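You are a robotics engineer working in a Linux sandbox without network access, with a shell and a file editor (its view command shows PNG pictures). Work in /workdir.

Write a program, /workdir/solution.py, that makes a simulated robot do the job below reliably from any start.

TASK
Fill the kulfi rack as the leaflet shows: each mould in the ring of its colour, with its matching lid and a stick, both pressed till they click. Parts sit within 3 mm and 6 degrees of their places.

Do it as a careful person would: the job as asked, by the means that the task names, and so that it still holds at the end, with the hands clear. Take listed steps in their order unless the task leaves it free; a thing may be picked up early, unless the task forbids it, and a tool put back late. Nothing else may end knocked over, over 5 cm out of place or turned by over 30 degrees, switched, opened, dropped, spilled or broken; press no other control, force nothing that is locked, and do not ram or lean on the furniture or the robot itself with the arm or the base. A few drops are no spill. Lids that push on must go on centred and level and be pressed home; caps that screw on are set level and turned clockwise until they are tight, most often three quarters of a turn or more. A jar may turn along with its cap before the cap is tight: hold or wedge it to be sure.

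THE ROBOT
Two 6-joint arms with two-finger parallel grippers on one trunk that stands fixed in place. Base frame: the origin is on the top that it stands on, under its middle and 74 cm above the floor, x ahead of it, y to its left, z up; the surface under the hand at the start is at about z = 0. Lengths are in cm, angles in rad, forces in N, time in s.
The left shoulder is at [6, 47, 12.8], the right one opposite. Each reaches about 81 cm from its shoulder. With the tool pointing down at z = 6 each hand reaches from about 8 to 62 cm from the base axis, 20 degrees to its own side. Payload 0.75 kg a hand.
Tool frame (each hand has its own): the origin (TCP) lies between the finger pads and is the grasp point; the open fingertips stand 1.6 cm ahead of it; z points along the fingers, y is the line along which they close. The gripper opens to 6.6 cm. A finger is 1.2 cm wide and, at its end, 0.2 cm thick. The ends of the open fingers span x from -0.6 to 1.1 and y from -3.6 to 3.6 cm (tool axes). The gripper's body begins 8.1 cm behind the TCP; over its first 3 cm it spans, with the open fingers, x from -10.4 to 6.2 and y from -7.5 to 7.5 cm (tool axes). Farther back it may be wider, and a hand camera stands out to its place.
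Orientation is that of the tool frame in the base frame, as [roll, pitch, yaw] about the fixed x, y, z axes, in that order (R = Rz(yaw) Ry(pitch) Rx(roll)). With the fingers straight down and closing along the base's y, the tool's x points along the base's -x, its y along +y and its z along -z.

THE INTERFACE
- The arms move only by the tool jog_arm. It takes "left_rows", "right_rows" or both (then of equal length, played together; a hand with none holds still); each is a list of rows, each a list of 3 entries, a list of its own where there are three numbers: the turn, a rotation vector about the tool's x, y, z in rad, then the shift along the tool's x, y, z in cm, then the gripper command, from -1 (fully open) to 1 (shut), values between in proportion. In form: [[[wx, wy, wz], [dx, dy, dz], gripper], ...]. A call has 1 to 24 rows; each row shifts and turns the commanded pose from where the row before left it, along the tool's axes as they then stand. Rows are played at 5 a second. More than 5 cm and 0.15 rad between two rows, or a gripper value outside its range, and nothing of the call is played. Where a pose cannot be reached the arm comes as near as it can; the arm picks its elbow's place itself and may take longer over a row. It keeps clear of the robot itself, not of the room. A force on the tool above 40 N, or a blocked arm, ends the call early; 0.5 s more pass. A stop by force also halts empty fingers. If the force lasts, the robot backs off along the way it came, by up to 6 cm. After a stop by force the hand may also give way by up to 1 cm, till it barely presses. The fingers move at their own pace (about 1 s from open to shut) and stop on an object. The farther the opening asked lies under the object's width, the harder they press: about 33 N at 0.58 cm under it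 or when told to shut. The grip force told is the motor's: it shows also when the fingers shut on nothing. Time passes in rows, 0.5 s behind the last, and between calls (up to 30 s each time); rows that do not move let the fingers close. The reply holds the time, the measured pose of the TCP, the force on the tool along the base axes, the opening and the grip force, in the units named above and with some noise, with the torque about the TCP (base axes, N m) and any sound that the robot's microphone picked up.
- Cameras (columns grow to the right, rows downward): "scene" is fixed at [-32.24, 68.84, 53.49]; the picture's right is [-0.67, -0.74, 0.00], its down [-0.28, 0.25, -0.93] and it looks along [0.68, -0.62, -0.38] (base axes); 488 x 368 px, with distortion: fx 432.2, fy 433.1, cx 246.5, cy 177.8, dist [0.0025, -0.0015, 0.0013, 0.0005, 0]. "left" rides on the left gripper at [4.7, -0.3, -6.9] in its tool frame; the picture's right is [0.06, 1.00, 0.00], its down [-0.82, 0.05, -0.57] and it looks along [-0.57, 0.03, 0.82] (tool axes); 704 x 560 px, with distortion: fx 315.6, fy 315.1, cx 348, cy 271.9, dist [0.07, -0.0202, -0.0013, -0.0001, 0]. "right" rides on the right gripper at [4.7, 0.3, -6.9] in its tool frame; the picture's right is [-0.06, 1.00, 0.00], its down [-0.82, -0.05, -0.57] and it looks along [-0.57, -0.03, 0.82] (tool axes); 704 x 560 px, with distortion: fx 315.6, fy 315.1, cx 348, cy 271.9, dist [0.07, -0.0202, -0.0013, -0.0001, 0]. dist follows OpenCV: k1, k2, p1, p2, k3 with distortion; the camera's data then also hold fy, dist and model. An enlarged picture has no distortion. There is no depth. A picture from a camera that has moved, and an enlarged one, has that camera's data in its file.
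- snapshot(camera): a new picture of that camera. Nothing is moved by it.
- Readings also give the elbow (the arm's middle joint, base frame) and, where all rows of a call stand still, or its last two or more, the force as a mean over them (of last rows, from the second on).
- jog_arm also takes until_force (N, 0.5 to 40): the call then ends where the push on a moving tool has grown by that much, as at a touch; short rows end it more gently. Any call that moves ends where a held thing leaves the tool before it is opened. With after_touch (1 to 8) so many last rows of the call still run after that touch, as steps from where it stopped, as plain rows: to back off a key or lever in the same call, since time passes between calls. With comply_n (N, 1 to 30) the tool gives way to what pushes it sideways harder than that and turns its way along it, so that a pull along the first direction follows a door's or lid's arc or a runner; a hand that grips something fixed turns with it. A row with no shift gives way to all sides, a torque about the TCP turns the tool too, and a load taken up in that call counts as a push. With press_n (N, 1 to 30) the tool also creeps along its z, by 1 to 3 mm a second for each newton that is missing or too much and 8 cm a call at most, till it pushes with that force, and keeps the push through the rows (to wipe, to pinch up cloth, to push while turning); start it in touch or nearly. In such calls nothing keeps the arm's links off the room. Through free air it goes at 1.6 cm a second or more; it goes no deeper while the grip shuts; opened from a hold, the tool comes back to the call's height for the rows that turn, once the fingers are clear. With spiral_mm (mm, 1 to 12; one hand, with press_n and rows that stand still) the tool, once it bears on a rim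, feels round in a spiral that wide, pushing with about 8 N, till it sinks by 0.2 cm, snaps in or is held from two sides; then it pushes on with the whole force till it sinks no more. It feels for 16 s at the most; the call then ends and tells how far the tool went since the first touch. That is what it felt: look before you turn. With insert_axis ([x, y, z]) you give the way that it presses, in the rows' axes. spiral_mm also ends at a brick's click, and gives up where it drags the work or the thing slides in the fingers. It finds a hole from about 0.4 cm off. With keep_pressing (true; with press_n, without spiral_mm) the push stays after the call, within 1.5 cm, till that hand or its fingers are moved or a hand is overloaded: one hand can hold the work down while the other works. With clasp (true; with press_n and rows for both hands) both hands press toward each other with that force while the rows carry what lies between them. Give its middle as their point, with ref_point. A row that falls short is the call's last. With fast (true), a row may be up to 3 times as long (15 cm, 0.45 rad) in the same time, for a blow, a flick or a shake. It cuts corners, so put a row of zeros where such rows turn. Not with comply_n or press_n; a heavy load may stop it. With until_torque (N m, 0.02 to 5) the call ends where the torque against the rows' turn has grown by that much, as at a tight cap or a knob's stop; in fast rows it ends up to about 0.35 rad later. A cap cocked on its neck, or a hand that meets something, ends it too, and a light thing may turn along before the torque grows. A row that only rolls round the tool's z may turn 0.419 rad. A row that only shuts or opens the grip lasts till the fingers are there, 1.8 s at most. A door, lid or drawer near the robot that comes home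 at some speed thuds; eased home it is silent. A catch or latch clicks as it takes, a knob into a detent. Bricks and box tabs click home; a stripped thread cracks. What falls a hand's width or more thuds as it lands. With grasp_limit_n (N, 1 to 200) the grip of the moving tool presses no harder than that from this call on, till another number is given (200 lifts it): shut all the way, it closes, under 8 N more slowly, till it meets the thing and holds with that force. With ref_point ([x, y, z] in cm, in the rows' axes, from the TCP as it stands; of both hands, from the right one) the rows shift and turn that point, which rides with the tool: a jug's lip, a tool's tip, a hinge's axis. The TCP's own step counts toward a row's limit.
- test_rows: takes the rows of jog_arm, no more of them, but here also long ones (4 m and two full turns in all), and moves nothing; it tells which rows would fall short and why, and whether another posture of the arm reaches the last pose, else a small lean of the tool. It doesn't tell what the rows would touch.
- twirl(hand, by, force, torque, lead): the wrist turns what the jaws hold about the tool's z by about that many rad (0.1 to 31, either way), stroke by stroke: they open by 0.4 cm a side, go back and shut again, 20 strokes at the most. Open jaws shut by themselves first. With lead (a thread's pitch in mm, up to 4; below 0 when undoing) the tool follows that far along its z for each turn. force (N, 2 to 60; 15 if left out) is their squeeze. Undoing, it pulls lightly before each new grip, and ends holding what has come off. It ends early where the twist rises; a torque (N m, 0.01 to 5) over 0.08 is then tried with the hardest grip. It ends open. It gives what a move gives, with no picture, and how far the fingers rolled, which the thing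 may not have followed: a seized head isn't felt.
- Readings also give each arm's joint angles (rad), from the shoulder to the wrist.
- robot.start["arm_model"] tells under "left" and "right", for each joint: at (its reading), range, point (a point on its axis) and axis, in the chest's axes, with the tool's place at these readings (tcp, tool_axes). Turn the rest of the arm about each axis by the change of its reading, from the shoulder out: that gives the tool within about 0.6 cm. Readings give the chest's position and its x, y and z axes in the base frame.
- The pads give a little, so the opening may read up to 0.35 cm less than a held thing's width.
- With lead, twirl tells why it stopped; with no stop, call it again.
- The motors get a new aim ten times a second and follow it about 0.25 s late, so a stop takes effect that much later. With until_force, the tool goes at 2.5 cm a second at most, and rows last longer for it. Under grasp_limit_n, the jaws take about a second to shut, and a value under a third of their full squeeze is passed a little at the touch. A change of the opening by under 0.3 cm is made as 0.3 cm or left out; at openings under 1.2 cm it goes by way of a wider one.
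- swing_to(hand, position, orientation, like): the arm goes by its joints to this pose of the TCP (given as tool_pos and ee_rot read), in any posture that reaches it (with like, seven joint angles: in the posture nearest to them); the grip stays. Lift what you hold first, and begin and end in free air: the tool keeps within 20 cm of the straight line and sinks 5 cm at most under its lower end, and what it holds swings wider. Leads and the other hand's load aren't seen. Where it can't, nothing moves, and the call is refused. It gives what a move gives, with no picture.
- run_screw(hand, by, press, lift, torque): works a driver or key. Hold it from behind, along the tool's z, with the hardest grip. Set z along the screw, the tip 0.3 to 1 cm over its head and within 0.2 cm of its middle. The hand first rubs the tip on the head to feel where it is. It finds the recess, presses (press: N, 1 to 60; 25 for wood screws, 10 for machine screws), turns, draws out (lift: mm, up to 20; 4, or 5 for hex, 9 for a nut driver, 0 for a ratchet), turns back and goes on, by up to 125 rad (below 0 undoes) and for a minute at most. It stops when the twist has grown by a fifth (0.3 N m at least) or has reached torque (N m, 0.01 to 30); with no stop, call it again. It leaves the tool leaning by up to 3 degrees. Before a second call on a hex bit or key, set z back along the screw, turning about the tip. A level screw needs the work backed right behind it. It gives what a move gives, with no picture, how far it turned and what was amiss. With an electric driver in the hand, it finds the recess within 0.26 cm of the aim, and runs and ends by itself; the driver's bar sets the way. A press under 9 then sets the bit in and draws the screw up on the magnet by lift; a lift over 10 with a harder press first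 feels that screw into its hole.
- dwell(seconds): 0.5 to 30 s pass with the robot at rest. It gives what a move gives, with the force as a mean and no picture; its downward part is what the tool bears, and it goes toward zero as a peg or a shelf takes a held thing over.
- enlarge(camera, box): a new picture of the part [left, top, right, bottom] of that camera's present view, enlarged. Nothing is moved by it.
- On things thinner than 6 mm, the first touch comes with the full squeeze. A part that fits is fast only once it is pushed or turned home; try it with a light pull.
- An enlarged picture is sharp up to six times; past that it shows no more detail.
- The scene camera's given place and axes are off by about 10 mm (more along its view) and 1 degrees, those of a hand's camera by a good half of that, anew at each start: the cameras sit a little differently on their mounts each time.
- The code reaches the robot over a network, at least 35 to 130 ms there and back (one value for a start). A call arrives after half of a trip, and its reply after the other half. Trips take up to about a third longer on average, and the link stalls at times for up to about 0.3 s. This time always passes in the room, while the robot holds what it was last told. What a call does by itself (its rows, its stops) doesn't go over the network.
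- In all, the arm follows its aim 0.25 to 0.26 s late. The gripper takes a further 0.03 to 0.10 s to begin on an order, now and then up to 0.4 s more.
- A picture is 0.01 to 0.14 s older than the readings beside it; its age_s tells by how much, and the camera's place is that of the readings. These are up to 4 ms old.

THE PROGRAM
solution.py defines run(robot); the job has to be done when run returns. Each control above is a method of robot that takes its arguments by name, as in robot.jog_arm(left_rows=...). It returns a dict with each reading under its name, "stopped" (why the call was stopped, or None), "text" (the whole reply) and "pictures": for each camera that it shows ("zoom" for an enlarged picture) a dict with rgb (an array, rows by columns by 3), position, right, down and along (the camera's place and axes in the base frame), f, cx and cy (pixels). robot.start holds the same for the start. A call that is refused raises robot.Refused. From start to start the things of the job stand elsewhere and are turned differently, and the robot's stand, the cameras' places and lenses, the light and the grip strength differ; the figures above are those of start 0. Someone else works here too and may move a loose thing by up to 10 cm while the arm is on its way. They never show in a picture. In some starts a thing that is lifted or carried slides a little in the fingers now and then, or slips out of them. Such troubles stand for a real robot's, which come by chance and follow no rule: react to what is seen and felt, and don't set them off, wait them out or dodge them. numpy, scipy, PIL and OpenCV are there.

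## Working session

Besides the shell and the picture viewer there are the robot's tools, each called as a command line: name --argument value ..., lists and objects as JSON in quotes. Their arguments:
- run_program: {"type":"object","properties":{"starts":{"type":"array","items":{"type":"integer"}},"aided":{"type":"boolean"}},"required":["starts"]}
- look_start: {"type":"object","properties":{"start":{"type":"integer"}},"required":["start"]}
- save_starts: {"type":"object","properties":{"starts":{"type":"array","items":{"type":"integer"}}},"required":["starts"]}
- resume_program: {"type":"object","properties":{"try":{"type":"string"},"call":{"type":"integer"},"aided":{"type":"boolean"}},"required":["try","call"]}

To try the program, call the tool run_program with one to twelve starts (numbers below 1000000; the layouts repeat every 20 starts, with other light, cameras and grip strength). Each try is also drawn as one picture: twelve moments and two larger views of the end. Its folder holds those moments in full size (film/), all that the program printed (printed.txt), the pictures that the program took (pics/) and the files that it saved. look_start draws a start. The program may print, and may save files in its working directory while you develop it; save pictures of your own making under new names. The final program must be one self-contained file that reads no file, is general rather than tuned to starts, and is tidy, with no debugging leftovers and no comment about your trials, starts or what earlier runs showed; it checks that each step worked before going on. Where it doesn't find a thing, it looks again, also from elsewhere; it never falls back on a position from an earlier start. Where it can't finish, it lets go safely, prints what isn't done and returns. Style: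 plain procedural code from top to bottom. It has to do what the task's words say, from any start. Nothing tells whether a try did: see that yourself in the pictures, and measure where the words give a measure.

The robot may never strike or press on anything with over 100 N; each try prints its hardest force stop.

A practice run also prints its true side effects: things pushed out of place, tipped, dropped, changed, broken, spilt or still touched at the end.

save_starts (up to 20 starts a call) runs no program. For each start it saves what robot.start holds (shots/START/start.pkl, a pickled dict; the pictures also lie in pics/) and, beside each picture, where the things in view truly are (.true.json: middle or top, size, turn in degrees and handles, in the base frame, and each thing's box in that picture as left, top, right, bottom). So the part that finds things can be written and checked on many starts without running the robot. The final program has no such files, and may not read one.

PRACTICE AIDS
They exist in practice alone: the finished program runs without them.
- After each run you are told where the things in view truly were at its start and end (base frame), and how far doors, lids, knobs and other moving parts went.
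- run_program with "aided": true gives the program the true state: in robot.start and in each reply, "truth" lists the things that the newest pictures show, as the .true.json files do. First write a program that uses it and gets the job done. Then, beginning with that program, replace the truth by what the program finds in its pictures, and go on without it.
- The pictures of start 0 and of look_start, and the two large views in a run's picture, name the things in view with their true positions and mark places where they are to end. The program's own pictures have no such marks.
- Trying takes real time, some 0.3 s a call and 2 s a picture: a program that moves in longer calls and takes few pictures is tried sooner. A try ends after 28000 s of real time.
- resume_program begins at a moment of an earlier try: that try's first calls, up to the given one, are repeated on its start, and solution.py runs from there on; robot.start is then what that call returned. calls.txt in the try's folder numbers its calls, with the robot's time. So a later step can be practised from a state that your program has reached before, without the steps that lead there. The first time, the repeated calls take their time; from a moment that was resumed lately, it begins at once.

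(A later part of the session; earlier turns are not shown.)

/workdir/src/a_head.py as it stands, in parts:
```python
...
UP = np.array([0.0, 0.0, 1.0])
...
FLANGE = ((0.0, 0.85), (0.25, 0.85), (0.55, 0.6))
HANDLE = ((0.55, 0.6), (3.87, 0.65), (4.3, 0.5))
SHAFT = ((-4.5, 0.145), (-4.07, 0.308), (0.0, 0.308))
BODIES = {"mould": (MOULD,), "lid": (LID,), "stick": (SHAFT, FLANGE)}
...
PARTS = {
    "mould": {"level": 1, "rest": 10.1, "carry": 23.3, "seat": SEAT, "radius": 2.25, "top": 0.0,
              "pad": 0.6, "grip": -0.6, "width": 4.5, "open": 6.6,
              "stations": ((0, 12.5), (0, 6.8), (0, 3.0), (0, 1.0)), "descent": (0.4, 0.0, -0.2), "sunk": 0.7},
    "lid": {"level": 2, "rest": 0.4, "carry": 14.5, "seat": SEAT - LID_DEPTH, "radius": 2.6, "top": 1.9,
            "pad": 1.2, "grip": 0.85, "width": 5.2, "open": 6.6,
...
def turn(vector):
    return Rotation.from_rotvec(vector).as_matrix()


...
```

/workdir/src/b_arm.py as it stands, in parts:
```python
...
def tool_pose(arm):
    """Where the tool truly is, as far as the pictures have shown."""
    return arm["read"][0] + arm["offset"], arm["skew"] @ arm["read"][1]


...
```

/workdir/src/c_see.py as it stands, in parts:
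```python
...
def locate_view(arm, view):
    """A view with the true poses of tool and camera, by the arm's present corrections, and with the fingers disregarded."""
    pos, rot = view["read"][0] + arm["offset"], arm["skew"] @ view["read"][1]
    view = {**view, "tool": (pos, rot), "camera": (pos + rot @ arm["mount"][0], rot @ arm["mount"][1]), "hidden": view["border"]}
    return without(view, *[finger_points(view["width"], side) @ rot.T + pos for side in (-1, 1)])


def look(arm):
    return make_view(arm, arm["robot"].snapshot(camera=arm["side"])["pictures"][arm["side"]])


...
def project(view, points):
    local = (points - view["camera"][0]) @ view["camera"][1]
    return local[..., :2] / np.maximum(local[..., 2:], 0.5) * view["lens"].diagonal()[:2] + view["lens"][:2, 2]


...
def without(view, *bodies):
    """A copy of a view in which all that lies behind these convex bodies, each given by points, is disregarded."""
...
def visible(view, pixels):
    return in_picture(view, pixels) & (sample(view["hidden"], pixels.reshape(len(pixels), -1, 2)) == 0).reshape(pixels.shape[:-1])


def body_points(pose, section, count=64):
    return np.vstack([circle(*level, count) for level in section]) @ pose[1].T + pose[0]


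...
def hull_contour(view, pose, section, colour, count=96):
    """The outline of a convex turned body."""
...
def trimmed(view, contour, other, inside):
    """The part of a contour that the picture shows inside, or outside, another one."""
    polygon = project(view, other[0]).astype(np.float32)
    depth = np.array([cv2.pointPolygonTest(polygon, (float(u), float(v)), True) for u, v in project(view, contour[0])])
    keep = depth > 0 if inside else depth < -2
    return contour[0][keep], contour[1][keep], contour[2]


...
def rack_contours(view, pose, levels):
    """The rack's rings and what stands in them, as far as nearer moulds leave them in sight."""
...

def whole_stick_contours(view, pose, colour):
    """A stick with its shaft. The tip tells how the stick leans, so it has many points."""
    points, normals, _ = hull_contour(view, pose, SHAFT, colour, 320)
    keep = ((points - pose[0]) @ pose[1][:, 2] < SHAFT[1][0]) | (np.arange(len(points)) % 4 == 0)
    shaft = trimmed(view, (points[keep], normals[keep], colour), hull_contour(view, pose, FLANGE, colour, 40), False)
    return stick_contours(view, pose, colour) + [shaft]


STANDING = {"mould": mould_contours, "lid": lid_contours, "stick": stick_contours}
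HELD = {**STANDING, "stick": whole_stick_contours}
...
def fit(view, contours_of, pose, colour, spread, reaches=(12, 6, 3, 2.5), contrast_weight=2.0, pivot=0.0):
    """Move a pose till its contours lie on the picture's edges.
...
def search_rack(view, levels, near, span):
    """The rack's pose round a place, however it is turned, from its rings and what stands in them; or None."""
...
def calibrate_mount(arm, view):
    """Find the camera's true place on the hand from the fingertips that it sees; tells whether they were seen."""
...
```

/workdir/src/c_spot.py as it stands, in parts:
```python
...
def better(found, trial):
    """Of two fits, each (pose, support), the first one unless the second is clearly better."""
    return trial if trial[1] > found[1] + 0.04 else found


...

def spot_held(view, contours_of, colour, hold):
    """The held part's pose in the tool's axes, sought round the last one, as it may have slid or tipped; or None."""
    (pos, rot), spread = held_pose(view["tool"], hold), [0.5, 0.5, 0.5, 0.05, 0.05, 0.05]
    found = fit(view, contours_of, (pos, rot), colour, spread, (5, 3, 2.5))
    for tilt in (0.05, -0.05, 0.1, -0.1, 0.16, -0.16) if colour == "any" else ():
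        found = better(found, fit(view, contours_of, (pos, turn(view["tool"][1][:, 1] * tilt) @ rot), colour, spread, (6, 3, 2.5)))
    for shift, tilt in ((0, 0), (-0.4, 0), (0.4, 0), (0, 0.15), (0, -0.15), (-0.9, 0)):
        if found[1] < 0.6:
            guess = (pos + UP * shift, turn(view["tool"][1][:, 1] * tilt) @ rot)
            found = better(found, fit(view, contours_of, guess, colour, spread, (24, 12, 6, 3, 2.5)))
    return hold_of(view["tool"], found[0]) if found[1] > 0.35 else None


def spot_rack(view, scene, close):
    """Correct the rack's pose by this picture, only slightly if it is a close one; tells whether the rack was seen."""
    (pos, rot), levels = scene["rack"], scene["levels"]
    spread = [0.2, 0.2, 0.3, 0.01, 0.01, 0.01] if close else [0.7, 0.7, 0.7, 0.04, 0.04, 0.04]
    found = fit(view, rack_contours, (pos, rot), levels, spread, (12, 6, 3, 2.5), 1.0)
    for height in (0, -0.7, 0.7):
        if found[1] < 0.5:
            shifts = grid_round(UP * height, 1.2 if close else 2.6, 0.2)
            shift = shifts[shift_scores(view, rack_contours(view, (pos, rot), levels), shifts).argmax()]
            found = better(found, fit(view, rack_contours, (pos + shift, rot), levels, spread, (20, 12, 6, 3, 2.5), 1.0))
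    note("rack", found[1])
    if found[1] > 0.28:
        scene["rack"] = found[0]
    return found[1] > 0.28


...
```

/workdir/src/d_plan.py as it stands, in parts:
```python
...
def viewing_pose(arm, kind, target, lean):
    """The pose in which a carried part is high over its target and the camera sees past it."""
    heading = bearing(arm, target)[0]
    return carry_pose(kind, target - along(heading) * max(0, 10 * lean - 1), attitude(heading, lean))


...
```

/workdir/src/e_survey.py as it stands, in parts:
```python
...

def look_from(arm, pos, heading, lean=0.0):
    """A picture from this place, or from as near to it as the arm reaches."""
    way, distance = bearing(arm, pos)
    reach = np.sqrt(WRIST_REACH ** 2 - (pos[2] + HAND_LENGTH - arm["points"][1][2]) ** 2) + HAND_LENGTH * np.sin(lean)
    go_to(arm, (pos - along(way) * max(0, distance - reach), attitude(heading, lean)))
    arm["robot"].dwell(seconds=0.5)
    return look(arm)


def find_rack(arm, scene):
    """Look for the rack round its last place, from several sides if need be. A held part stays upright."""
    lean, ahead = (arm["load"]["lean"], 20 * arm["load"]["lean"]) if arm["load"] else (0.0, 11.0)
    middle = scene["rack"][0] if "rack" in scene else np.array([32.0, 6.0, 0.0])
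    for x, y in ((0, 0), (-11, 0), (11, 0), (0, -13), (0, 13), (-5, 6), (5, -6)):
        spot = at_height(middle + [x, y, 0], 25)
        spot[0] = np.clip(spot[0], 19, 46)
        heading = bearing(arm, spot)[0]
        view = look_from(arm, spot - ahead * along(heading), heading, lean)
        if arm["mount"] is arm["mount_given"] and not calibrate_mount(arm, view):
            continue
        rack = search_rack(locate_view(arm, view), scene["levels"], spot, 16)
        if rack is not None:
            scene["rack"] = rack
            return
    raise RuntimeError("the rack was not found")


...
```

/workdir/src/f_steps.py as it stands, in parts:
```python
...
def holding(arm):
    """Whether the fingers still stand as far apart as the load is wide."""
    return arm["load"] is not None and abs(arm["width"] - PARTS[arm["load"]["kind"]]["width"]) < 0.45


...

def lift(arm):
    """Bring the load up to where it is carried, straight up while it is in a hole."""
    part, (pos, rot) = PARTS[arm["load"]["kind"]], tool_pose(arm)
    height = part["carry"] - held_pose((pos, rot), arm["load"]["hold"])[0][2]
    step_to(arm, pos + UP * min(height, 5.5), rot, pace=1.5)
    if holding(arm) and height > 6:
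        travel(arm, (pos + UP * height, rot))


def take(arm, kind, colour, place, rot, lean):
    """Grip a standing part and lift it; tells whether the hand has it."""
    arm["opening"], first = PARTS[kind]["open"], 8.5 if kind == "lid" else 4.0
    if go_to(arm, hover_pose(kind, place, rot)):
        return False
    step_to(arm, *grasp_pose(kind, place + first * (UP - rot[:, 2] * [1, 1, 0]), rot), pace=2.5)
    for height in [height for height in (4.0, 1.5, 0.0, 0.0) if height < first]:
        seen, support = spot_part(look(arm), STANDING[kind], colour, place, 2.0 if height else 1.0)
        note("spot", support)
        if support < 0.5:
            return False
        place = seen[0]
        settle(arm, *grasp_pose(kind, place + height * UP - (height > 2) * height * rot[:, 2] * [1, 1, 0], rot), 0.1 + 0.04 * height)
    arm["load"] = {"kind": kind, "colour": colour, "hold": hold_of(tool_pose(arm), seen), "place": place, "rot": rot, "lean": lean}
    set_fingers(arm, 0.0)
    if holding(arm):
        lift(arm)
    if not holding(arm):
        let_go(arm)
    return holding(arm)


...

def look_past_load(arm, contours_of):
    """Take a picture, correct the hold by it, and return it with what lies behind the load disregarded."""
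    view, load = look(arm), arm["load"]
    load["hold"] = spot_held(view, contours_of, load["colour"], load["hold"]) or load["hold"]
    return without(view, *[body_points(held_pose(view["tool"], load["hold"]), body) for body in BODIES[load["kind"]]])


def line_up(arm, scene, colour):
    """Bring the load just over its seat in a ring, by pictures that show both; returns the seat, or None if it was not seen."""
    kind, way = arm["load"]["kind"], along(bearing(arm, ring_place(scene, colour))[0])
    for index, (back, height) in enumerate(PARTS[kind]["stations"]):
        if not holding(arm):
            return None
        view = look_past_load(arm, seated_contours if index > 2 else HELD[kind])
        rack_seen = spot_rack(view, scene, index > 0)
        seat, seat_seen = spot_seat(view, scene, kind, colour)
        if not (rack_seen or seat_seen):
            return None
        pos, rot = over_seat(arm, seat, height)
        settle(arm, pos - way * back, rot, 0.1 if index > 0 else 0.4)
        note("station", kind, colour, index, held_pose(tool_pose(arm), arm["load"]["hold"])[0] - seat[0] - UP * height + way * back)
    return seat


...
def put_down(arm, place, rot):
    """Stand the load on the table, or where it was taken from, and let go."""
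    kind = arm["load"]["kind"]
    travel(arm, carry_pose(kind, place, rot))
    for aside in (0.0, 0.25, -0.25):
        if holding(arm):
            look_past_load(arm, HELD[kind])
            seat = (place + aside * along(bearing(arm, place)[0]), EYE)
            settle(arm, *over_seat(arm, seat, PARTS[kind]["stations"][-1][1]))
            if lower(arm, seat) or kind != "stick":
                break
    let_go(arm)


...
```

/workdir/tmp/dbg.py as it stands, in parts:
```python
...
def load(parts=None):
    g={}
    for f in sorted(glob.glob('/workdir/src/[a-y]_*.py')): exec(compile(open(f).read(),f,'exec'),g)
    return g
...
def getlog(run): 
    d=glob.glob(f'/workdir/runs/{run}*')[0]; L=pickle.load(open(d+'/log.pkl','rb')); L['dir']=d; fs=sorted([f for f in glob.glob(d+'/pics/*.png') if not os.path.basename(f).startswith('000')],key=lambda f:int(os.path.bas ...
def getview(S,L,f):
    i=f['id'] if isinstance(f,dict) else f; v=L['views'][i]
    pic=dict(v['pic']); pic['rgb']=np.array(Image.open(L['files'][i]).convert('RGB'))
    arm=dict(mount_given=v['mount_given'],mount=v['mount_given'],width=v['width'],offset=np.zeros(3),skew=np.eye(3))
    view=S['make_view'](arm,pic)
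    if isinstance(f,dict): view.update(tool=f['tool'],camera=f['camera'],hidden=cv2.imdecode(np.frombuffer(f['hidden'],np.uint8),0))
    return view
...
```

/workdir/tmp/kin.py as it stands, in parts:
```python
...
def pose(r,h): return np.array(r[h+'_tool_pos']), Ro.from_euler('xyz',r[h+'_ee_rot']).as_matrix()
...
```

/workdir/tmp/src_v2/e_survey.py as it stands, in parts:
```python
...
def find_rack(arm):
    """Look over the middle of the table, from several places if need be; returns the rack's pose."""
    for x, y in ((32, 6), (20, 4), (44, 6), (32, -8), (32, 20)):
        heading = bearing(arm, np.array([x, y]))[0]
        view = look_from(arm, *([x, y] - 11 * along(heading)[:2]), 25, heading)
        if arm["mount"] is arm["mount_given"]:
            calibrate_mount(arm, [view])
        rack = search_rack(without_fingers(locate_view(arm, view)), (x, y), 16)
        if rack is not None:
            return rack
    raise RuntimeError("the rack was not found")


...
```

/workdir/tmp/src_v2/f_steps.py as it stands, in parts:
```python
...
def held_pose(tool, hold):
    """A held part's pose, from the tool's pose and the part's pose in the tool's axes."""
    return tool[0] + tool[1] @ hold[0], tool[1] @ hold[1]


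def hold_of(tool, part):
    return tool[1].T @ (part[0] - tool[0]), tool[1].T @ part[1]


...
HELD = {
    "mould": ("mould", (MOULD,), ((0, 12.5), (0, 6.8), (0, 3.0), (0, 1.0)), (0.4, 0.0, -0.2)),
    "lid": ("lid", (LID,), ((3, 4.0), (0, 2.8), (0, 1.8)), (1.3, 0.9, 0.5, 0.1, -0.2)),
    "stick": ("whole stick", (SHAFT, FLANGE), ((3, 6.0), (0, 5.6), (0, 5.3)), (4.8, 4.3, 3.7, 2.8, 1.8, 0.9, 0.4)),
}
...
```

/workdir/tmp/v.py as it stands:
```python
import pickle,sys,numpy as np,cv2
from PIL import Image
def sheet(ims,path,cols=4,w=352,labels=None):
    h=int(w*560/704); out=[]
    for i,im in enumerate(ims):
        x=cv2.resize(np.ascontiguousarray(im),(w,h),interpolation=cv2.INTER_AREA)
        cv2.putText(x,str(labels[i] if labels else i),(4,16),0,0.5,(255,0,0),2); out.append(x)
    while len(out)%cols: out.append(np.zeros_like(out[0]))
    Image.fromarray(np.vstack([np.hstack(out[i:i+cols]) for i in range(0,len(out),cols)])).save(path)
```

View /workdir/tmp/a.png

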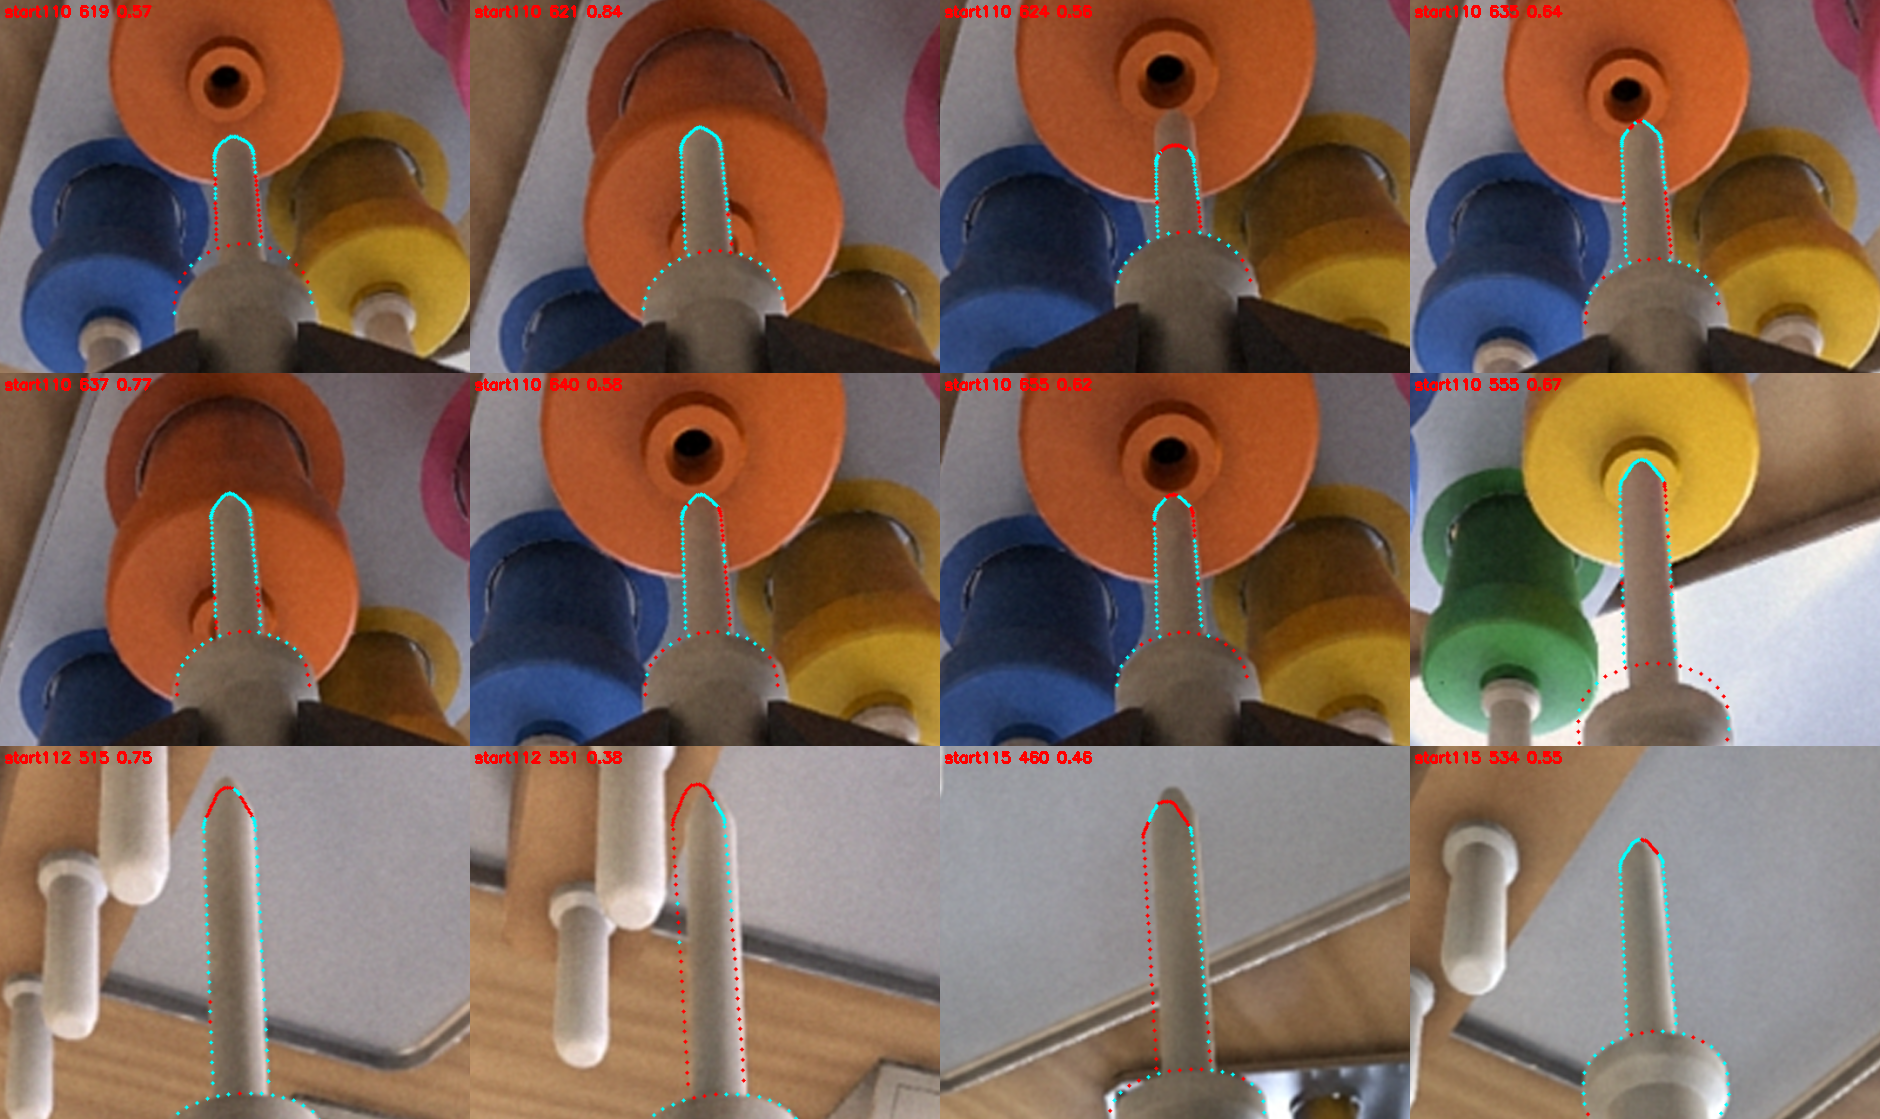

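```bash
cd /workdir; cat > tmp/mkstick.py <<'E'
# collect held-stick sequences (first attempt after each grasp) into a cache
import sys; sys.path.insert(0,'tmp')
from dbg import *
S=load(); seqs=[]
for run in sys.argv[1:]:
    L=getlog(run); prev=None; cur=None; lows=[x[0] for x in L['notes'] if x[1]=='lower']
    for f in L['fits']:
        if f['what'].startswith('whole'):
            if prev['what'].startswith('stick'):
                pos,rot=f['start']; y=f['tool'][1][:,1]; z=rot[:,2]; x=S['unit'](np.cross(y,z)); rot=np.c_[x,np.cross(z,x),z]
                cur=dict(run=run,hold=S['hold_of'](f['tool'],(pos,rot)),views=[],end=min([n for n in lows if n>f['id']]+[1e9])); seqs.append(cur)
            if cur and f['id']<cur['end'] and f['id'] not in [v['id'] for v in cur['views']]:
                v=getview(S,L,f); v['id']=f['id']; v['light']=(v['light']**(1/2.2)*255).round().astype(np.uint8); del v['rgb'],v['hsv']; cur['views'].append(v)
        prev=f
pickle.dump(seqs,open('/tmp/sticks.pkl','wb')); print(len(seqs),sum(len(s['views']) for s in seqs))
E
python3 tmp/mkstick.py 020_start102 020_start110 020_start119 019_start103 019_start104 019_start107 019_start112 019_start113 019_start115 019_start106
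cat > tmp/b4.py <<'E'
import sys; sys.path.insert(0,'tmp')
from dbg import *
S=load(); turn=S['turn']; fit=S['fit']; W=S['whole_stick_contours']
seqs=pickle.load(open('/tmp/sticks.pkl','rb'))
def thaw(v):
    v=dict(v); rgb=v['light'].astype(np.float32)/255; v['light']=rgb**2.2; v['rgb']=cv2.GaussianBlur(rgb,(0,0),.8); v['hsv']=cv2.cvtColor(v['rgb'],cv2.COLOR_RGB2HSV); v['maps']={}; return v
def est(v,hold,cw,xs=0.01):
    pos,rot=S['held_pose'](v['tool'],hold); best=None
    for t in (0,.05,-.05,.1,-.1):
        r=rot@turn([0,t,0]); p=pos+1.8*(rot[:,2]-r[:,2])
        f=fit(v,W,(p,r),'any',[xs,.2,.15,.03,.05,1e-4],(8,5,3,2.5),cw,1.8)
        best=f if best is None else S['better'](best,f)
    return S['hold_of'](v['tool'],best[0]),best[1]
if __name__=='__main__':
  res={}
  for cw in (2,4):
    out=[]
    for s in seqs:
        vs=[thaw(v) for v in s['views']]; out.append([est(v,s['hold'],cw) for v in vs])
    res[cw]=out
  pickle.dump(res,open('/tmp/b4.pkl','wb'))
  for k,s in enumerate(seqs):
    def tip(h): return ((h[0]-4.5*h[1][:,2])-(s['hold'][0]-4.5*s['hold'][1][:,2]))@s['hold'][1]*10
    print(s['run'][-3:],s['views'][0]['id'],*[' '.join(f"{tip(h)[0]:4.1f},{tip(h)[1]:4.1f},{tip(h)[2]:4.1f}:{u:.2f}" for h,u in res[cw][k])+'  ||' for cw in res])
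E
time python3 tmp/b4.py | head -60
```

```text
56 203
102 483  2.2,-0.6, 1.2:0.75  2.3,-0.6, 1.3:0.86  2.4,-0.6, 1.2:0.56  ||  2.2,-0.6, 1.2:0.73  2.3,-0.6, 1.3:0.85  2.4,-0.6, 1.2:0.57  ||
102 517 -0.3, 0.2, 0.1:0.67 -0.2, 0.1,-0.2:0.56 -0.2, 0.2, 0.1:0.66  || -0.3, 0.2, 0.1:0.69 -0.2, 0.1,-0.2:0.56 -0.2, 0.2, 0.1:0.66  ||
102 548  2.7,-2.0,-0.1:0.84  2.8,-2.0,-0.1:0.85  2.8,-2.0,-0.1:0.70  ||  2.7,-2.0,-0.1:0.86  2.8,-2.0,-0.1:0.85  2.8,-2.0,-0.1:0.70  ||
102 583 -0.3,-0.3,-0.5:0.58 -0.3,-0.3,-0.3:0.58 -0.2,-0.3,-0.4:0.60  || -0.3,-0.3,-0.4:0.61 -0.3,-0.3,-0.2:0.61 -0.2,-0.3,-0.4:0.61  ||
102 713 -1.2, 0.1,-2.4:0.61 -1.9, 0.0,-0.7:0.41 -1.2,-0.0,-2.3:0.57  || -1.2, 0.1,-2.4:0.61 -1.9, 0.0,-0.5:0.44 -1.2,-0.0,-2.3:0.57  ||
102 776 -0.3,-0.9,-0.0:0.73 -0.4,-1.0, 0.0:0.82 -0.3,-1.2,-0.0:0.62  || -0.3,-0.9,-0.0:0.73 -0.4,-1.0, 0.0:0.83 -0.3,-1.2,-0.0:0.63  ||
102 818  0.4,-0.8,-1.0:0.63 -0.2,-1.0,-0.1:0.57  0.2,-0.6,-0.7:0.69  || -0.3,-1.0,-0.2:0.62 -0.2,-1.0,-0.1:0.60 -0.2,-0.8,-0.2:0.63  ||
102 937  1.7, 0.3,-1.8:0.59 -0.3, 0.1, 0.1:0.60 -0.1, 0.2,-0.1:0.58  || -0.3, 0.2, 0.1:0.60 -0.3, 0.1, 0.1:0.60 -0.3, 0.2, 0.1:0.64  ||
102 974 -1.8,-0.6, 0.7:0.62 -1.5,-0.6, 0.5:0.71 -0.8,-0.7,-0.6:0.62  || -1.8,-0.6, 0.7:0.64 -1.5,-0.6, 0.4:0.72 -0.8,-0.7,-0.6:0.62  ||
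102 1011 -2.5,-0.4, 0.4:0.62 -1.8,-0.5,-0.6:0.81 -2.0,-0.7,-0.2:0.64  || -2.5,-0.4, 0.4:0.62 -1.8,-0.5,-0.6:0.81 -1.9,-0.7,-0.3:0.60  ||
110 456 -0.0, 0.5,-0.9:0.61 -0.4, 0.3,-0.2:0.76 -0.5,-0.1,-0.9:0.50  || -0.0, 0.6,-0.8:0.66 -0.4, 0.3,-0.2:0.77 -0.4,-0.1,-0.9:0.53  ||
110 489 -1.0,-0.2,-1.0:0.64 -0.9,-0.3,-1.0:0.63 -0.8,-0.1,-0.9:0.77  || -1.0,-0.2,-1.0:0.64 -0.9,-0.3,-1.0:0.63 -0.8,-0.1,-0.9:0.77  ||
110 522 -2.9,-0.7,-0.8:0.76 -2.7,-0.7,-1.0:0.83 -2.6,-0.8,-1.1:0.70  || -2.9,-0.7,-0.8:0.77 -2.7,-0.7,-0.9:0.84 -2.6,-0.8,-1.1:0.70  ||
110 555  3.7, 0.4, 0.3:0.66  3.7, 0.2, 0.4:0.64  3.6, 0.1, 0.4:0.61  ||  3.7, 0.4, 0.3:0.66  3.7, 0.2, 0.4:0.65  3.6, 0.1, 0.3:0.63  ||
110 588 -9.6, 0.3, 0.5:0.55 -0.8, 0.4, 1.6:0.64  5.9, 0.5,-0.7:0.52  || -9.6, 0.3, 0.6:0.53 -0.8, 0.4, 1.6:0.65  2.6, 0.5, 1.9:0.55  ||
110 619  2.4,-0.5, 1.0:0.63  1.8,-0.3, 1.7:0.73 -6.0,-1.4,-0.4:0.47  ||  2.6,-0.5, 0.9:0.63  1.8,-0.3, 1.8:0.73  2.1,-0.0, 1.6:0.43  ||
119 502  2.5,-1.6, 1.9:0.81  2.1,-1.5, 2.3:0.77  2.2,-1.5, 2.2:0.61  ||  2.5,-1.6, 1.9:0.83  2.1,-1.5, 2.2:0.78  2.2,-1.5, 2.2:0.62  ||
119 538 -0.2,-0.4, 0.7:0.79 -0.2,-0.3, 0.7:0.80 -0.2,-0.1, 0.7:0.76  || -0.2,-0.4, 0.7:0.79 -0.2,-0.3, 0.7:0.80 -0.2,-0.1, 0.7:0.77  ||
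119 576 -0.3,-0.2,-0.0:0.62 -0.4,-0.4, 0.0:0.75 -0.5,-0.0,-0.0:0.53  || -0.3,-0.2,-0.0:0.63 -0.4,-0.4, 0.0:0.76 -0.4,-0.0, 0.0:0.56  ||
119 607  0.1,-2.1,-1.6:0.77  0.0,-2.2,-1.6:0.86  0.0,-2.2,-1.5:0.81  ||  0.1,-2.1,-1.6:0.78  0.0,-2.2,-1.6:0.86 -0.0,-2.2,-1.5:0.82  ||
119 640 -0.7,-0.3, 0.8:0.78 -0.6,-0.4, 0.7:0.76 -0.3,-0.4,-0.1:0.64  || -0.7,-0.3, 0.8:0.78 -0.6,-0.4, 0.7:0.78 -0.3,-0.4,-0.1:0.65  ||
103 495 -1.4,-0.6, 0.2:0.68 -1.0,-0.5, 0.0:0.55  1.4,-1.1,-0.1:0.68  2.0,-1.2,-0.1:0.66  || -1.4,-0.6, 0.2:0.67 -1.1,-0.5, 0.0:0.55  1.7,-1.2,-0.1:0.71  2.0,-1.2,-0.1:0.67  ||
103 529 -6.1,-0.1,-0.7:0.76 -6.0, 1.0,-1.2:0.68 -5.8, 1.1,-1.2:0.59 -0.7,-0.9,-2.1:0.42  || -6.1,-0.1,-0.7:0.76 -6.1, 1.0,-1.1:0.68 -5.8, 1.1,-1.2:0.62  3.3,-1.2,-2.5:0.46  ||
103 561 -3.7,-0.5,-2.0:0.64 -3.5,-0.7,-2.2:0.74 -3.5,-0.7,-2.1:0.71 -3.6,-0.7,-2.0:0.61  || -3.6,-0.5,-2.0:0.67 -3.5,-0.7,-2.2:0.77 -3.5,-0.7,-2.2:0.74 -3.6,-0.7,-2.0:0.63  ||
103 599  1.0,-0.1, 1.5:0.54 -3.6, 1.2, 2.4:0.59  0.3, 0.6, 1.5:0.71  0.4, 0.5, 1.5:0.67  || -0.1, 0.8, 1.7:0.86 -0.1, 0.8, 1.8:0.85  0.4, 0.6, 1.5:0.73  0.4, 0.5, 1.5:0.68  ||
103 639 -3.6,-0.4,-0.2:0.84 -3.6,-0.4,-0.3:0.86 -3.5,-0.4,-0.3:0.84 -3.3,-0.5,-0.4:0.83  || -3.6,-0.4,-0.2:0.85 -3.6,-0.4,-0.3:0.88 -3.5,-0.4,-0.3:0.84 -3.4,-0.5,-0.4:0.84  ||
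104 474 -2.1,-0.1,-1.7:0.62 -2.3,-0.2,-1.5:0.69 -1.9,-0.2,-1.9:0.69 -1.8,-0.3,-1.9:0.77  || -1.8,-0.2,-1.9:0.64 -1.9,-0.1,-1.9:0.72 -1.9,-0.2,-1.9:0.69 -1.8,-0.3,-1.9:0.80  ||
104 511  5.0,-1.1, 0.6:0.65  5.0,-1.1, 0.4:0.82  5.0,-1.2, 0.5:0.78  5.2,-1.4, 0.5:0.61  ||  5.1,-1.1, 0.5:0.64  5.0,-1.1, 0.4:0.82  5.0,-1.2, 0.5:0.78  5.2,-1.4, 0.5:0.61  ||
104 541 -1.4,-0.0,-0.5:0.72 -2.2,-0.3, 0.8:0.67 -1.0,-0.4,-0.7:0.71 -1.1,-0.5,-0.6:0.71  || -1.4,-0.0,-0.5:0.75 -1.3,-0.3,-0.5:0.75 -1.0,-0.4,-0.7:0.71 -1.1,-0.5,-0.7:0.73  ||
104 577 -0.8,-0.5, 0.5:0.56 -1.4,-0.3, 0.6:0.86 -1.2,-0.4, 0.6:0.81 -1.4,-0.3, 0.6:0.61  || -0.9,-0.4, 0.4:0.64 -1.5,-0.3, 0.5:0.86 -1.2,-0.4, 0.5:0.84 -1.4,-0.3, 0.6:0.64  ||
104 614 -1.9, 0.5,-1.6:0.78 -2.1, 0.3,-1.2:0.84 -1.9, 0.3,-1.2:0.81 -0.5,-0.8,-1.7:0.49  || -1.9, 0.5,-1.5:0.81 -2.2, 0.3,-1.2:0.84 -1.9, 0.3,-1.2:0.82 -1.7, 0.9,-0.8:0.55  ||
107 489 -1.4,-0.5, 0.4:0.68 -3.3,-0.5, 0.5:0.72 -3.3,-0.5, 0.5:0.75 -3.2,-0.6, 0.5:0.81  || -3.1,-0.4, 0.5:0.63 -3.3,-0.5, 0.5:0.74 -3.3,-0.5, 0.5:0.75 -3.2,-0.6, 0.5:0.81  ||
107 523 -5.7,-0.1, 0.1:0.48 -5.7,-0.2, 0.0:0.83 -5.7,-0.2, 0.1:0.86 -5.6,-0.2, 0.0:0.83  || -5.7,-0.1, 0.1:0.65 -5.6,-0.2, 0.0:0.84 -5.7,-0.2, 0.1:0.87 -5.7,-0.2, 0.1:0.84  ||
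107 563 -1.0,-2.0, 0.3:0.60 -1.1,-2.0, 0.4:0.82 -1.1,-2.0, 0.3:0.78 -0.9,-2.0, 0.3:0.69  || -1.0,-2.0, 0.3:0.61 -1.1,-2.0, 0.4:0.84 -1.1,-2.0, 0.3:0.78 -0.9,-2.0, 0.3:0.69  ||
107 600 -2.0,-0.2,-0.4:0.80 -2.4,-0.2, 0.1:0.82 -2.3,-0.3, 0.1:0.83 -2.1,-0.3,-0.1:0.67  || -1.9,-0.2,-0.4:0.79 -2.4,-0.2, 0.1:0.82 -2.3,-0.3, 0.1:0.83 -2.1,-0.3,-0.1:0.67  ||
107 635 -2.1,-0.6,-1.3:0.81 -2.1,-0.5,-1.3:0.83 -2.0,-0.5,-1.3:0.88 -2.0,-0.5,-1.3:0.81  || -2.1,-0.6,-1.3:0.84 -2.1,-0.5,-1.3:0.84 -2.0,-0.5,-1.3:0.88 -2.0,-0.5,-1.3:0.82  ||
112 479  0.1, 0.8, 0.4:0.72  0.2, 0.8, 0.3:0.73  0.1, 0.7, 0.3:0.73  0.6, 0.6, 0.3:0.83  ||  0.1, 0.8, 0.4:0.76  0.2, 0.8, 0.3:0.74  0.1, 0.7, 0.3:0.75  0.6, 0.6, 0.3:0.83  ||
112 515 -5.1,-0.7, 0.6:0.47 -3.4, 0.6, 0.5:0.71 -1.3, 0.3,-1.6:0.70 -1.3, 0.3,-1.5:0.64  || -2.3, 0.6,-0.2:0.57 -3.4, 0.6, 0.5:0.71 -1.3, 0.3,-1.6:0.71 -1.3, 0.3,-1.5:0.65  ||
112 551 -1.8, 1.5,-0.0:0.40 -4.4, 2.8, 0.4:0.79 -3.9, 2.9,-0.3:0.58 -2.5, 2.0, 0.3:0.43  || -9.8, 0.4, 1.1:0.40 -4.4, 2.8, 0.4:0.80 -4.0, 2.9,-0.0:0.59 -2.7, 1.9, 0.4:0.48  ||
112 584  0.6, 1.1, 1.5:0.66  0.6, 1.2, 1.3:0.81  1.4, 1.2, 0.3:0.66  1.5, 1.5, 0.0:0.64  ||  0.6, 1.1, 1.5:0.69  0.5, 1.2, 1.4:0.81  1.5, 1.2, 0.1:0.65  1.6, 1.5,-0.1:0.64  ||
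112 618 -2.7, 2.0, 0.1:0.83 -2.2, 1.9,-0.2:0.82 -2.4, 2.0, 0.1:0.83 -2.6, 2.0, 0.5:0.79  || -2.7, 2.0, 0.1:0.85 -2.2, 1.9,-0.2:0.83 -2.4, 2.0, 0.1:0.83 -2.6, 2.0, 0.5:0.82  ||
113 457 -3.1, 0.4, 0.5:0.61 -2.7, 0.6, 0.1:0.77 -2.6, 0.6, 0.1:0.74 -2.7, 0.7, 0.0:0.78  || -2.9, 0.4, 0.3:0.67 -2.7, 0.6, 0.1:0.78 -2.6, 0.6, 0.1:0.74 -2.7, 0.7, 0.0:0.78  ||
113 490  1.5,-0.1, 0.1:0.60  1.5,-0.1, 0.1:0.62  1.6,-0.2, 0.1:0.59  1.5,-0.3, 0.1:0.56  ||  1.5,-0.1, 0.1:0.59  1.5,-0.1, 0.1:0.62  1.5,-0.2, 0.1:0.59  1.5,-0.3, 0.1:0.57  ||
113 528 -2.8,-2.4,-0.5:0.44 -0.8,-1.0,-0.7:0.83 -0.8,-1.1,-0.7:0.81 -0.7,-1.2,-0.8:0.73  || -0.8,-0.7,-0.6:0.77 -0.8,-1.0,-0.7:0.85 -0.8,-1.1,-0.7:0.81 -0.7,-1.2,-0.8:0.73  ||
113 564 -0.9,-1.2, 0.4:0.54 -1.1,-0.8, 0.5:0.86 -1.1,-0.9, 0.9:0.78 -1.1,-0.6, 0.9:0.63  || -0.7,-1.4, 0.5:0.55 -1.1,-0.8, 0.5:0.85 -1.1,-0.9, 0.9:0.79 -1.1,-0.6, 0.9:0.64  ||
113 597 -1.6,-0.1, 0.1:0.82 -1.4,-0.1, 0.2:0.87 -1.4,-0.1, 0.3:0.86 -1.2, 0.0, 0.2:0.65  || -1.5,-0.1, 0.1:0.83 -1.4,-0.1, 0.2:0.87 -1.4,-0.2, 0.3:0.86 -1.3, 0.0, 0.2:0.64  ||
115 460 -5.6, 1.2,-0.1:0.46 -6.2, 1.3, 0.8:0.69 -6.3, 1.2, 0.8:0.72 -6.3, 1.4, 0.8:0.72  || -6.2, 1.2, 0.7:0.52 -6.2, 1.3, 0.8:0.70 -6.3, 1.2, 0.8:0.72 -6.3, 1.4, 0.8:0.75  ||
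115 497  5.1, 0.2,-0.2:0.73  5.0, 0.1,-0.1:0.71  5.3,-0.0,-0.2:0.64  5.3, 0.1,-0.2:0.68  ||  5.1, 0.2,-0.2:0.76  5.0, 0.1,-0.1:0.71  5.3,-0.0,-0.2:0.67  5.3, 0.1,-0.2:0.70  ||
115 534 -1.3, 0.9,-0.5:0.74 -1.5, 0.8,-0.1:0.81 -1.5, 0.9,-0.2:0.81 -1.3, 1.0,-0.4:0.65  || -1.5, 0.9,-0.3:0.71 -1.5, 0.8,-0.1:0.81 -1.5, 0.8,-0.2:0.80 -1.3, 1.0,-0.4:0.66  ||
115 568  0.2, 1.3, 0.9:0.61 -0.3, 1.2, 1.6:0.85  0.4, 1.2, 0.7:0.63  0.5, 1.4, 0.8:0.53  ||  0.4, 1.2, 0.7:0.64 -0.2, 1.2, 1.4:0.85  0.4, 1.2, 0.7:0.63  0.5, 1.3, 0.8:0.54  ||
115 603 -0.9, 0.9,-0.4:0.76 -0.3, 0.8,-0.4:0.81 -0.6, 0.8,-0.5:0.59 -1.3, 1.1,-0.3:0.59  || -0.9, 1.0,-0.4:0.80 -0.4, 0.8,-0.4:0.83 -0.6, 0.8,-0.5:0.59 -1.3, 1.1,-0.3:0.61  ||
106 474  4.7,-0.6, 1.3:0.62  4.7,-0.6, 1.2:0.80  4.7,-0.5, 1.2:0.83  4.7,-0.5, 1.2:0.84  ||  4.7,-0.6, 1.3:0.65  4.7,-0.6, 1.2:0.80  4.7,-0.5, 1.2:0.82  4.7,-0.5, 1.2:0.85  ||
106 513 -6.1, 0.2, 0.6:0.55 -6.1, 0.1, 0.6:0.77 -7.0, 0.2, 2.0:0.72 -6.9, 0.1, 1.9:0.75  || -6.1, 0.2, 0.6:0.55 -6.1, 0.1, 0.5:0.76 -7.0, 0.2, 2.0:0.73 -6.9, 0.1, 1.9:0.75  ||
106 546 -2.8, 0.0,-0.2:0.73 -1.7, 0.1,-0.7:0.79 -1.4,-0.0,-0.7:0.80 -1.4,-0.2,-0.7:0.77  || -1.7,-0.2,-0.2:0.67 -2.1, 0.1, 0.2:0.84 -1.4,-0.0,-0.7:0.81 -1.4,-0.2,-0.7:0.77  ||
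106 586 -2.0,-0.9,-1.2:0.68 -2.0,-0.9,-1.2:0.84 -1.7,-0.9,-1.4:0.71 -1.6,-0.9,-1.3:0.57  || -2.0,-0.9,-1.2:0.71 -2.0,-0.9,-1.2:0.85 -1.8,-0.9,-1.4:0.72 -1.6,-0.9,-1.3:0.58  ||
106 620 -1.2,-0.7, 0.7:0.77 -0.6,-0.5, 0.7:0.81 -0.8,-0.3, 0.1:0.69 -1.2,-0.3, 0.8:0.61  || -1.3,-0.7, 0.8:0.82 -0.6,-0.5, 0.8:0.81 -1.0,-0.3, 0.4:0.70 -1.2,-0.3, 0.8:0.62  ||
real	0m22.756s
user	0m22.692s
sys	0m0.447s
```

```bash
cd /workdir; python3 - <<'E'
p='src/c_spot.py'; s=open(p).read()
a=s.index('def spot_held'); b=s.index('def spot_rack')
s=s[:a]+'''def spot_held(view, contours_of, load):
    """Correct the hold by this picture, as the load may have slid or tipped; a poor picture does not overrule a better one.

    A stick is too thin to show its distance, so its axis is kept through the pads, and several tilts are always tried.
    """
    (pos, rot), grip, thin = held_pose(view["tool"], load["hold"]), PARTS[load["kind"]]["grip"], load["kind"] == "stick"
    spread = [0.01, 0.2, 0.15, 0.03, 0.05, 1e-4] if thin else [0.5, 0.5, 0.5, 0.05, 0.05, 1e-4]
    near = [(0, tilt, (8, 5, 3, 2.5)) for tilt in ((0, 0.05, -0.05, 0.1, -0.1) if thin else (0,))]
    far = [(slide, tilt, (24, 12, 6, 3, 2.5)) for slide, tilt in ((0, 0), (-0.4, 0), (0.4, 0), (0, 0.16), (0, -0.16), (-0.9, 0))]
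    found = (None, 0)
    for index, (slide, tilt, reaches) in enumerate(near + far):
        if index < len(near) or found[1] < 0.6:
            tipped = rot @ turn([0, tilt, 0])
            guess = (pos + (grip + slide) * rot[:, 2] - grip * tipped[:, 2], tipped)
            found = better(found, fit(view, contours_of, guess, load["colour"], spread, reaches, 4.0 if thin else 2.0, grip))
    if found[1] > load["support"]:
        load["hold"], load["support"] = hold_of(view["tool"], found[0]), min(found[1], 0.6 if thin else 0.35)


def rack_in_sight(view, scene):
    """Whether enough of the rack ought to show in this picture to judge by."""
    points = np.vstack([contour[0] for contour in rack_contours(view, scene["rack"], scene["levels"])])
    return np.count_nonzero(visible(view, project(view, points))) > 60


'''+s[b:]
open(p,'w').write(s)

p='src/f_steps.py'; s=open(p).read()
s=s.replace('''    arm["load"] = {"kind": kind, "colour": colour, "hold": hold_of(tool_pose(arm), seen), "place": place, "rot": rot, "lean": lean}
''','''    hold = hold_of(tool_pose(arm), (place, seen[1] @ turn(UP * np.arctan2(-rot[0, 1], rot[1, 1]))))
    arm["load"] = {"kind": kind, "colour": colour, "hold": hold, "support": 0.35, "place": place, "rot": rot, "lean": lean}
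''')
a=s.index('def look_past_load'); b=s.index('def line_up')
s=s[:a]+s[b:]
s=s.replace("view = look_past_load(arm, seated_contours if index > 2 else HELD[kind])","view = look_past_load(arm, index > 2)")
s=s.replace("            look_past_load(arm, HELD[kind])\n","            look_past_load(arm)\n")
s=s.replace("        if not (rack_seen or seat_seen):\n","        if not (rack_seen or seat_seen) and (index == 0 or rack_in_sight(view, scene)):\n")
s=s.replace('''        lift(arm)
        if holding(arm) and not seat:''','''        load["support"] = 0.35
        lift(arm)
        if holding(arm) and not seat:''')
open(p,'w').write(s)

p='src/e_survey.py'; s=open(p).read()
s=s.replace('''def look_from(''','''def look_past_load(arm, in_ring=False):
    """Take a picture, correct the hold by it, and return it with what lies behind the load disregarded."""
    view, load = look(arm), arm["load"]
    spot_held(view, seated_contours if in_ring else HELD[load["kind"]], load)
    return without(view, *[body_points(held_pose(view["tool"], load["hold"]), body) for body in BODIES[load["kind"]]])


def look_from(''')
s=s.replace('''    arm["robot"].dwell(seconds=0.5)
    return look(arm)''','''    arm["robot"].dwell(seconds=0.5)
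    return look_past_load(arm) if arm["load"] else look(arm)''')
s=s.replace('''        if arm["mount"] is arm["mount_given"] and not calibrate_mount(arm, view):
            continue
        rack = search_rack(locate_view(arm, view), scene["levels"], spot, 16)''','''        if arm["mount"] is arm["mount_given"]:
            if not calibrate_mount(arm, view):
                continue
            view = locate_view(arm, view)
        rack = search_rack(view, scene["levels"], spot, 16)''')
open(p,'w').write(s)
p='src/d_plan.py'; s=open(p).read()
s=s.replace("max(0, 10 * lean - 1)","max(0, 13 * lean - 1)")
open(p,'w').write(s)
E
cat > tmp/b5.py <<'E'
import sys; sys.path.insert(0,'tmp')
from b4 import *
rng=np.random.default_rng(0); ref=pickle.load(open('/tmp/b4.pkl','rb'))[4]
for name,dz,dt in (('plain',0,0),('slid .3',.3,0),('slid .6',.6,0),('slid 1',1,0),('up .4',-.4,0),('tilt',0,.12),('both',.4,-.1)):
    errs=[]
    for s,r in list(zip(seqs,ref))[::1 if name=='plain' else 2]:
        best=max(r,key=lambda x:x[1])[0]; p,R=s['hold']; R2=R@turn([0,dt,0])
        load=dict(kind='stick',colour='any',hold=(p+(1.8+dz)*R[:,2]-1.8*R2[:,2],R2),support=.35); e=[]
        for v in s['views'][:3]:
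            S['spot_held'](thaw(v),W,load); h=load['hold']; e.append(((h[0]-4.5*h[1][:,2])-(best[0]-4.5*best[1][:,2]))@R*10)
        errs.append(e[-1])
        if np.linalg.norm(e[-1][:2])>1.5: print('   ',name,s['run'],s['views'][0]['id'],*e,round(load['support'],2))
    errs=np.array(errs); print(name,'rms',np.sqrt((errs**2).mean(0)),'max',np.abs(errs).max(0))
E
time python3 tmp/b5.py | head -60
```

```text
    plain 019_start112 515 [ 1.05  0.01 -0.66] [ 1.91 -0.19 -1.97] [ 1.98 -0.28 -1.98] 0.6
    plain 019_start113 490 [-1.12  0.05  1.41] [-1.44  0.08  1.8 ] [ 4.61 -0.26 -5.72] 0.6
plain rms [0.72 0.19 0.89] max [4.61 1.18 5.72]
    slid .3 019_start104 614 [-1.74  0.07  4.3 ] [-1.95 -0.07  4.5 ] [-1.62  0.1   4.62] 0.6
    slid .3 019_start113 490 [-1.23  0.07  1.54] [-1.4   0.07  1.76] [ 4.62 -0.26 -5.73] 0.6
slid .3 rms [0.97 0.24 1.47] max [4.62 1.18 5.73]
    slid .6 020_start102 483 [-3.66  0.35  4.68] [-2.93  0.3   3.97] [-2.93  0.3   3.97] 0.6
    slid .6 019_start104 614 [-3.09  0.02  7.56] [-3.28 -0.09  7.67] [-2.69  0.07  7.24] 0.6
    slid .6 019_start112 618 [-3.62  0.04  5.81] [-3.09  0.03  5.95] [-3.78  0.08  6.54] 0.6
    slid .6 019_start106 586 [-4.92  0.16  9.16] [-4.91  0.05  9.41] [-4.91  0.05  9.41] 0.6
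slid .6 rms [1.47 0.24 2.78] max [4.91 1.18 9.41]
    slid 1 020_start119 576 [-6.24  1.21  6.33] [-2.67  0.2   5.24] [-2.67  0.2   5.24] 0.6
    slid 1 019_start104 614 [-4.67  0.04 11.39] [-4.86  0.01 11.54] [-4.32  0.05 11.24] 0.6
    slid 1 019_start107 600 [-4.76 -0.11  9.19] [-4.58 -0.09  8.53] [-4.79 -0.09  9.04] 0.6
    slid 1 019_start112 618 [-6.31  0.09 10.33] [-4.91  0.04  8.96] [-4.    0.08  6.87] 0.6
    slid 1 019_start106 586 [-5.86  0.14 11.02] [-5.17  0.04  9.91] [-5.17  0.04  9.91] 0.6
slid 1 rms [1.86 0.24 3.78] max [ 5.17  1.18 11.24]
    up .4 020_start102 974 [ 3.23 -0.37 -4.85] [ 3.37 -0.45 -4.87] [ 2.92 -0.39 -4.2 ] 0.6
    up .4 020_start110 456 [ 2.07  0.26 -4.03] [ 2.17  0.17 -4.07] [ 2.17  0.17 -4.07] 0.6
    up .4 020_start110 588 [ 1.87  0.21 -4.22] [ 2.08  0.04 -4.27] [ 2.08  0.04 -4.27] 0.6
    up .4 020_start119 502 [ 4.13 -0.11 -4.34] [ 3.95 -0.05 -4.27] [ 5.6  -0.05 -5.97] 0.6
    up .4 020_start119 640 [ 2.18 -0.14 -5.47] [ 2.02 -0.2  -4.99] [ 2.07 -0.18 -5.15] 0.6
    up .4 019_start107 600 [ 1.95  0.06 -3.5 ] [ 1.62  0.03 -3.18] [ 1.69 -0.03 -3.16] 0.6
    up .4 019_start115 460 [ 3.22 -0.09 -4.17] [ 3.   -0.02 -3.9 ] [ 2.75 -0.06 -3.62] 0.6
up .4 rms [1.58 0.25 2.35] max [5.6  1.18 5.97]
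tilt rms [0.35 0.24 0.56] max [1.26 1.18 1.91]
    both 019_start104 614 [-1.77  0.07  4.38] [-1.94 -0.06  4.47] [-1.61  0.1   4.62] 0.6
both rms [0.6  0.24 1.18] max [1.61 1.19 4.62]
real	0m50.280s
user	0m49.072s
sys	0m1.975s
```

```bash
cd /workdir; python3 - <<'E'
p='src/c_see.py'; s=open(p).read()
a=s.index('def whole_stick_contours'); b=s.index('STANDING = ')
s=s[:a]+'''def whole_stick_contours(view, pose, colour):
    """A stick with its shaft. The flange tells where it sits and the tip how it leans, so these have many points."""
    flange, handle, shaft = (hull_contour(view, pose, section, colour, count) for section, count in ((FLANGE, 150), (HANDLE, 64), (SHAFT, 320)))
    keep = ((shaft[0] - pose[0]) @ pose[1][:, 2] < SHAFT[1][0]) | (np.arange(320) % 4 == 0)
    return [trimmed(view, trimmed(view, flange, handle, False), shaft, False), trimmed(view, handle, flange, False),
            trimmed(view, (shaft[0][keep], shaft[1][keep], colour), flange, False)]


'''+s[b:]
open(p,'w').write(s)
E
time python3 tmp/b5.py | head -60
```

```text
    plain 020_start110 555 [ 1.75 -0.28  2.61] [-2.32 -0.22  3.22] [ 3.18 -0.33  2.35] 0.6
    plain 019_start112 515 [ 2.14 -0.09 -1.92] [ 1.95 -0.21 -2.  ] [ 2.01 -0.28 -2.01] 0.6
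plain rms [0.64 0.2  0.75] max [3.18 1.19 2.35]
slid .3 rms [0.43 0.24 0.7 ] max [1.37 1.18 1.77]
slid .6 rms [0.49 0.23 0.89] max [1.38 1.18 2.42]
slid 1 rms [0.49 0.24 0.88] max [1.38 1.19 2.47]
    up .4 020_start110 588 [ 1.75  0.17 -4.22] [ 4.7  -0.22  0.24] [ 4.7  -0.22  0.24] 0.6
    up .4 020_start119 502 [ 2.55 -0.08 -2.67] [ 3.77 -0.05  0.65] [3.19 0.05 0.69] 0.6
    up .4 020_start119 640 [ 1.74 -0.07 -4.44] [ 1.46 -0.14 -3.61] [ 5.31 -0.32 -1.4 ] 0.6
up .4 rms [1.54 0.24 0.81] max [5.31 1.18 2.46]
tilt rms [0.4  0.24 0.65] max [1.26 1.19 1.62]
    both 020_start102 713 [-6.1   0.29  2.54] [-7.22  0.4   3.07] [-2.15  0.06 -0.79] 0.6
both rms [0.6  0.24 0.72] max [2.15 1.2  1.77]
real	0m53.015s
user	0m51.769s
sys	0m1.976s
```

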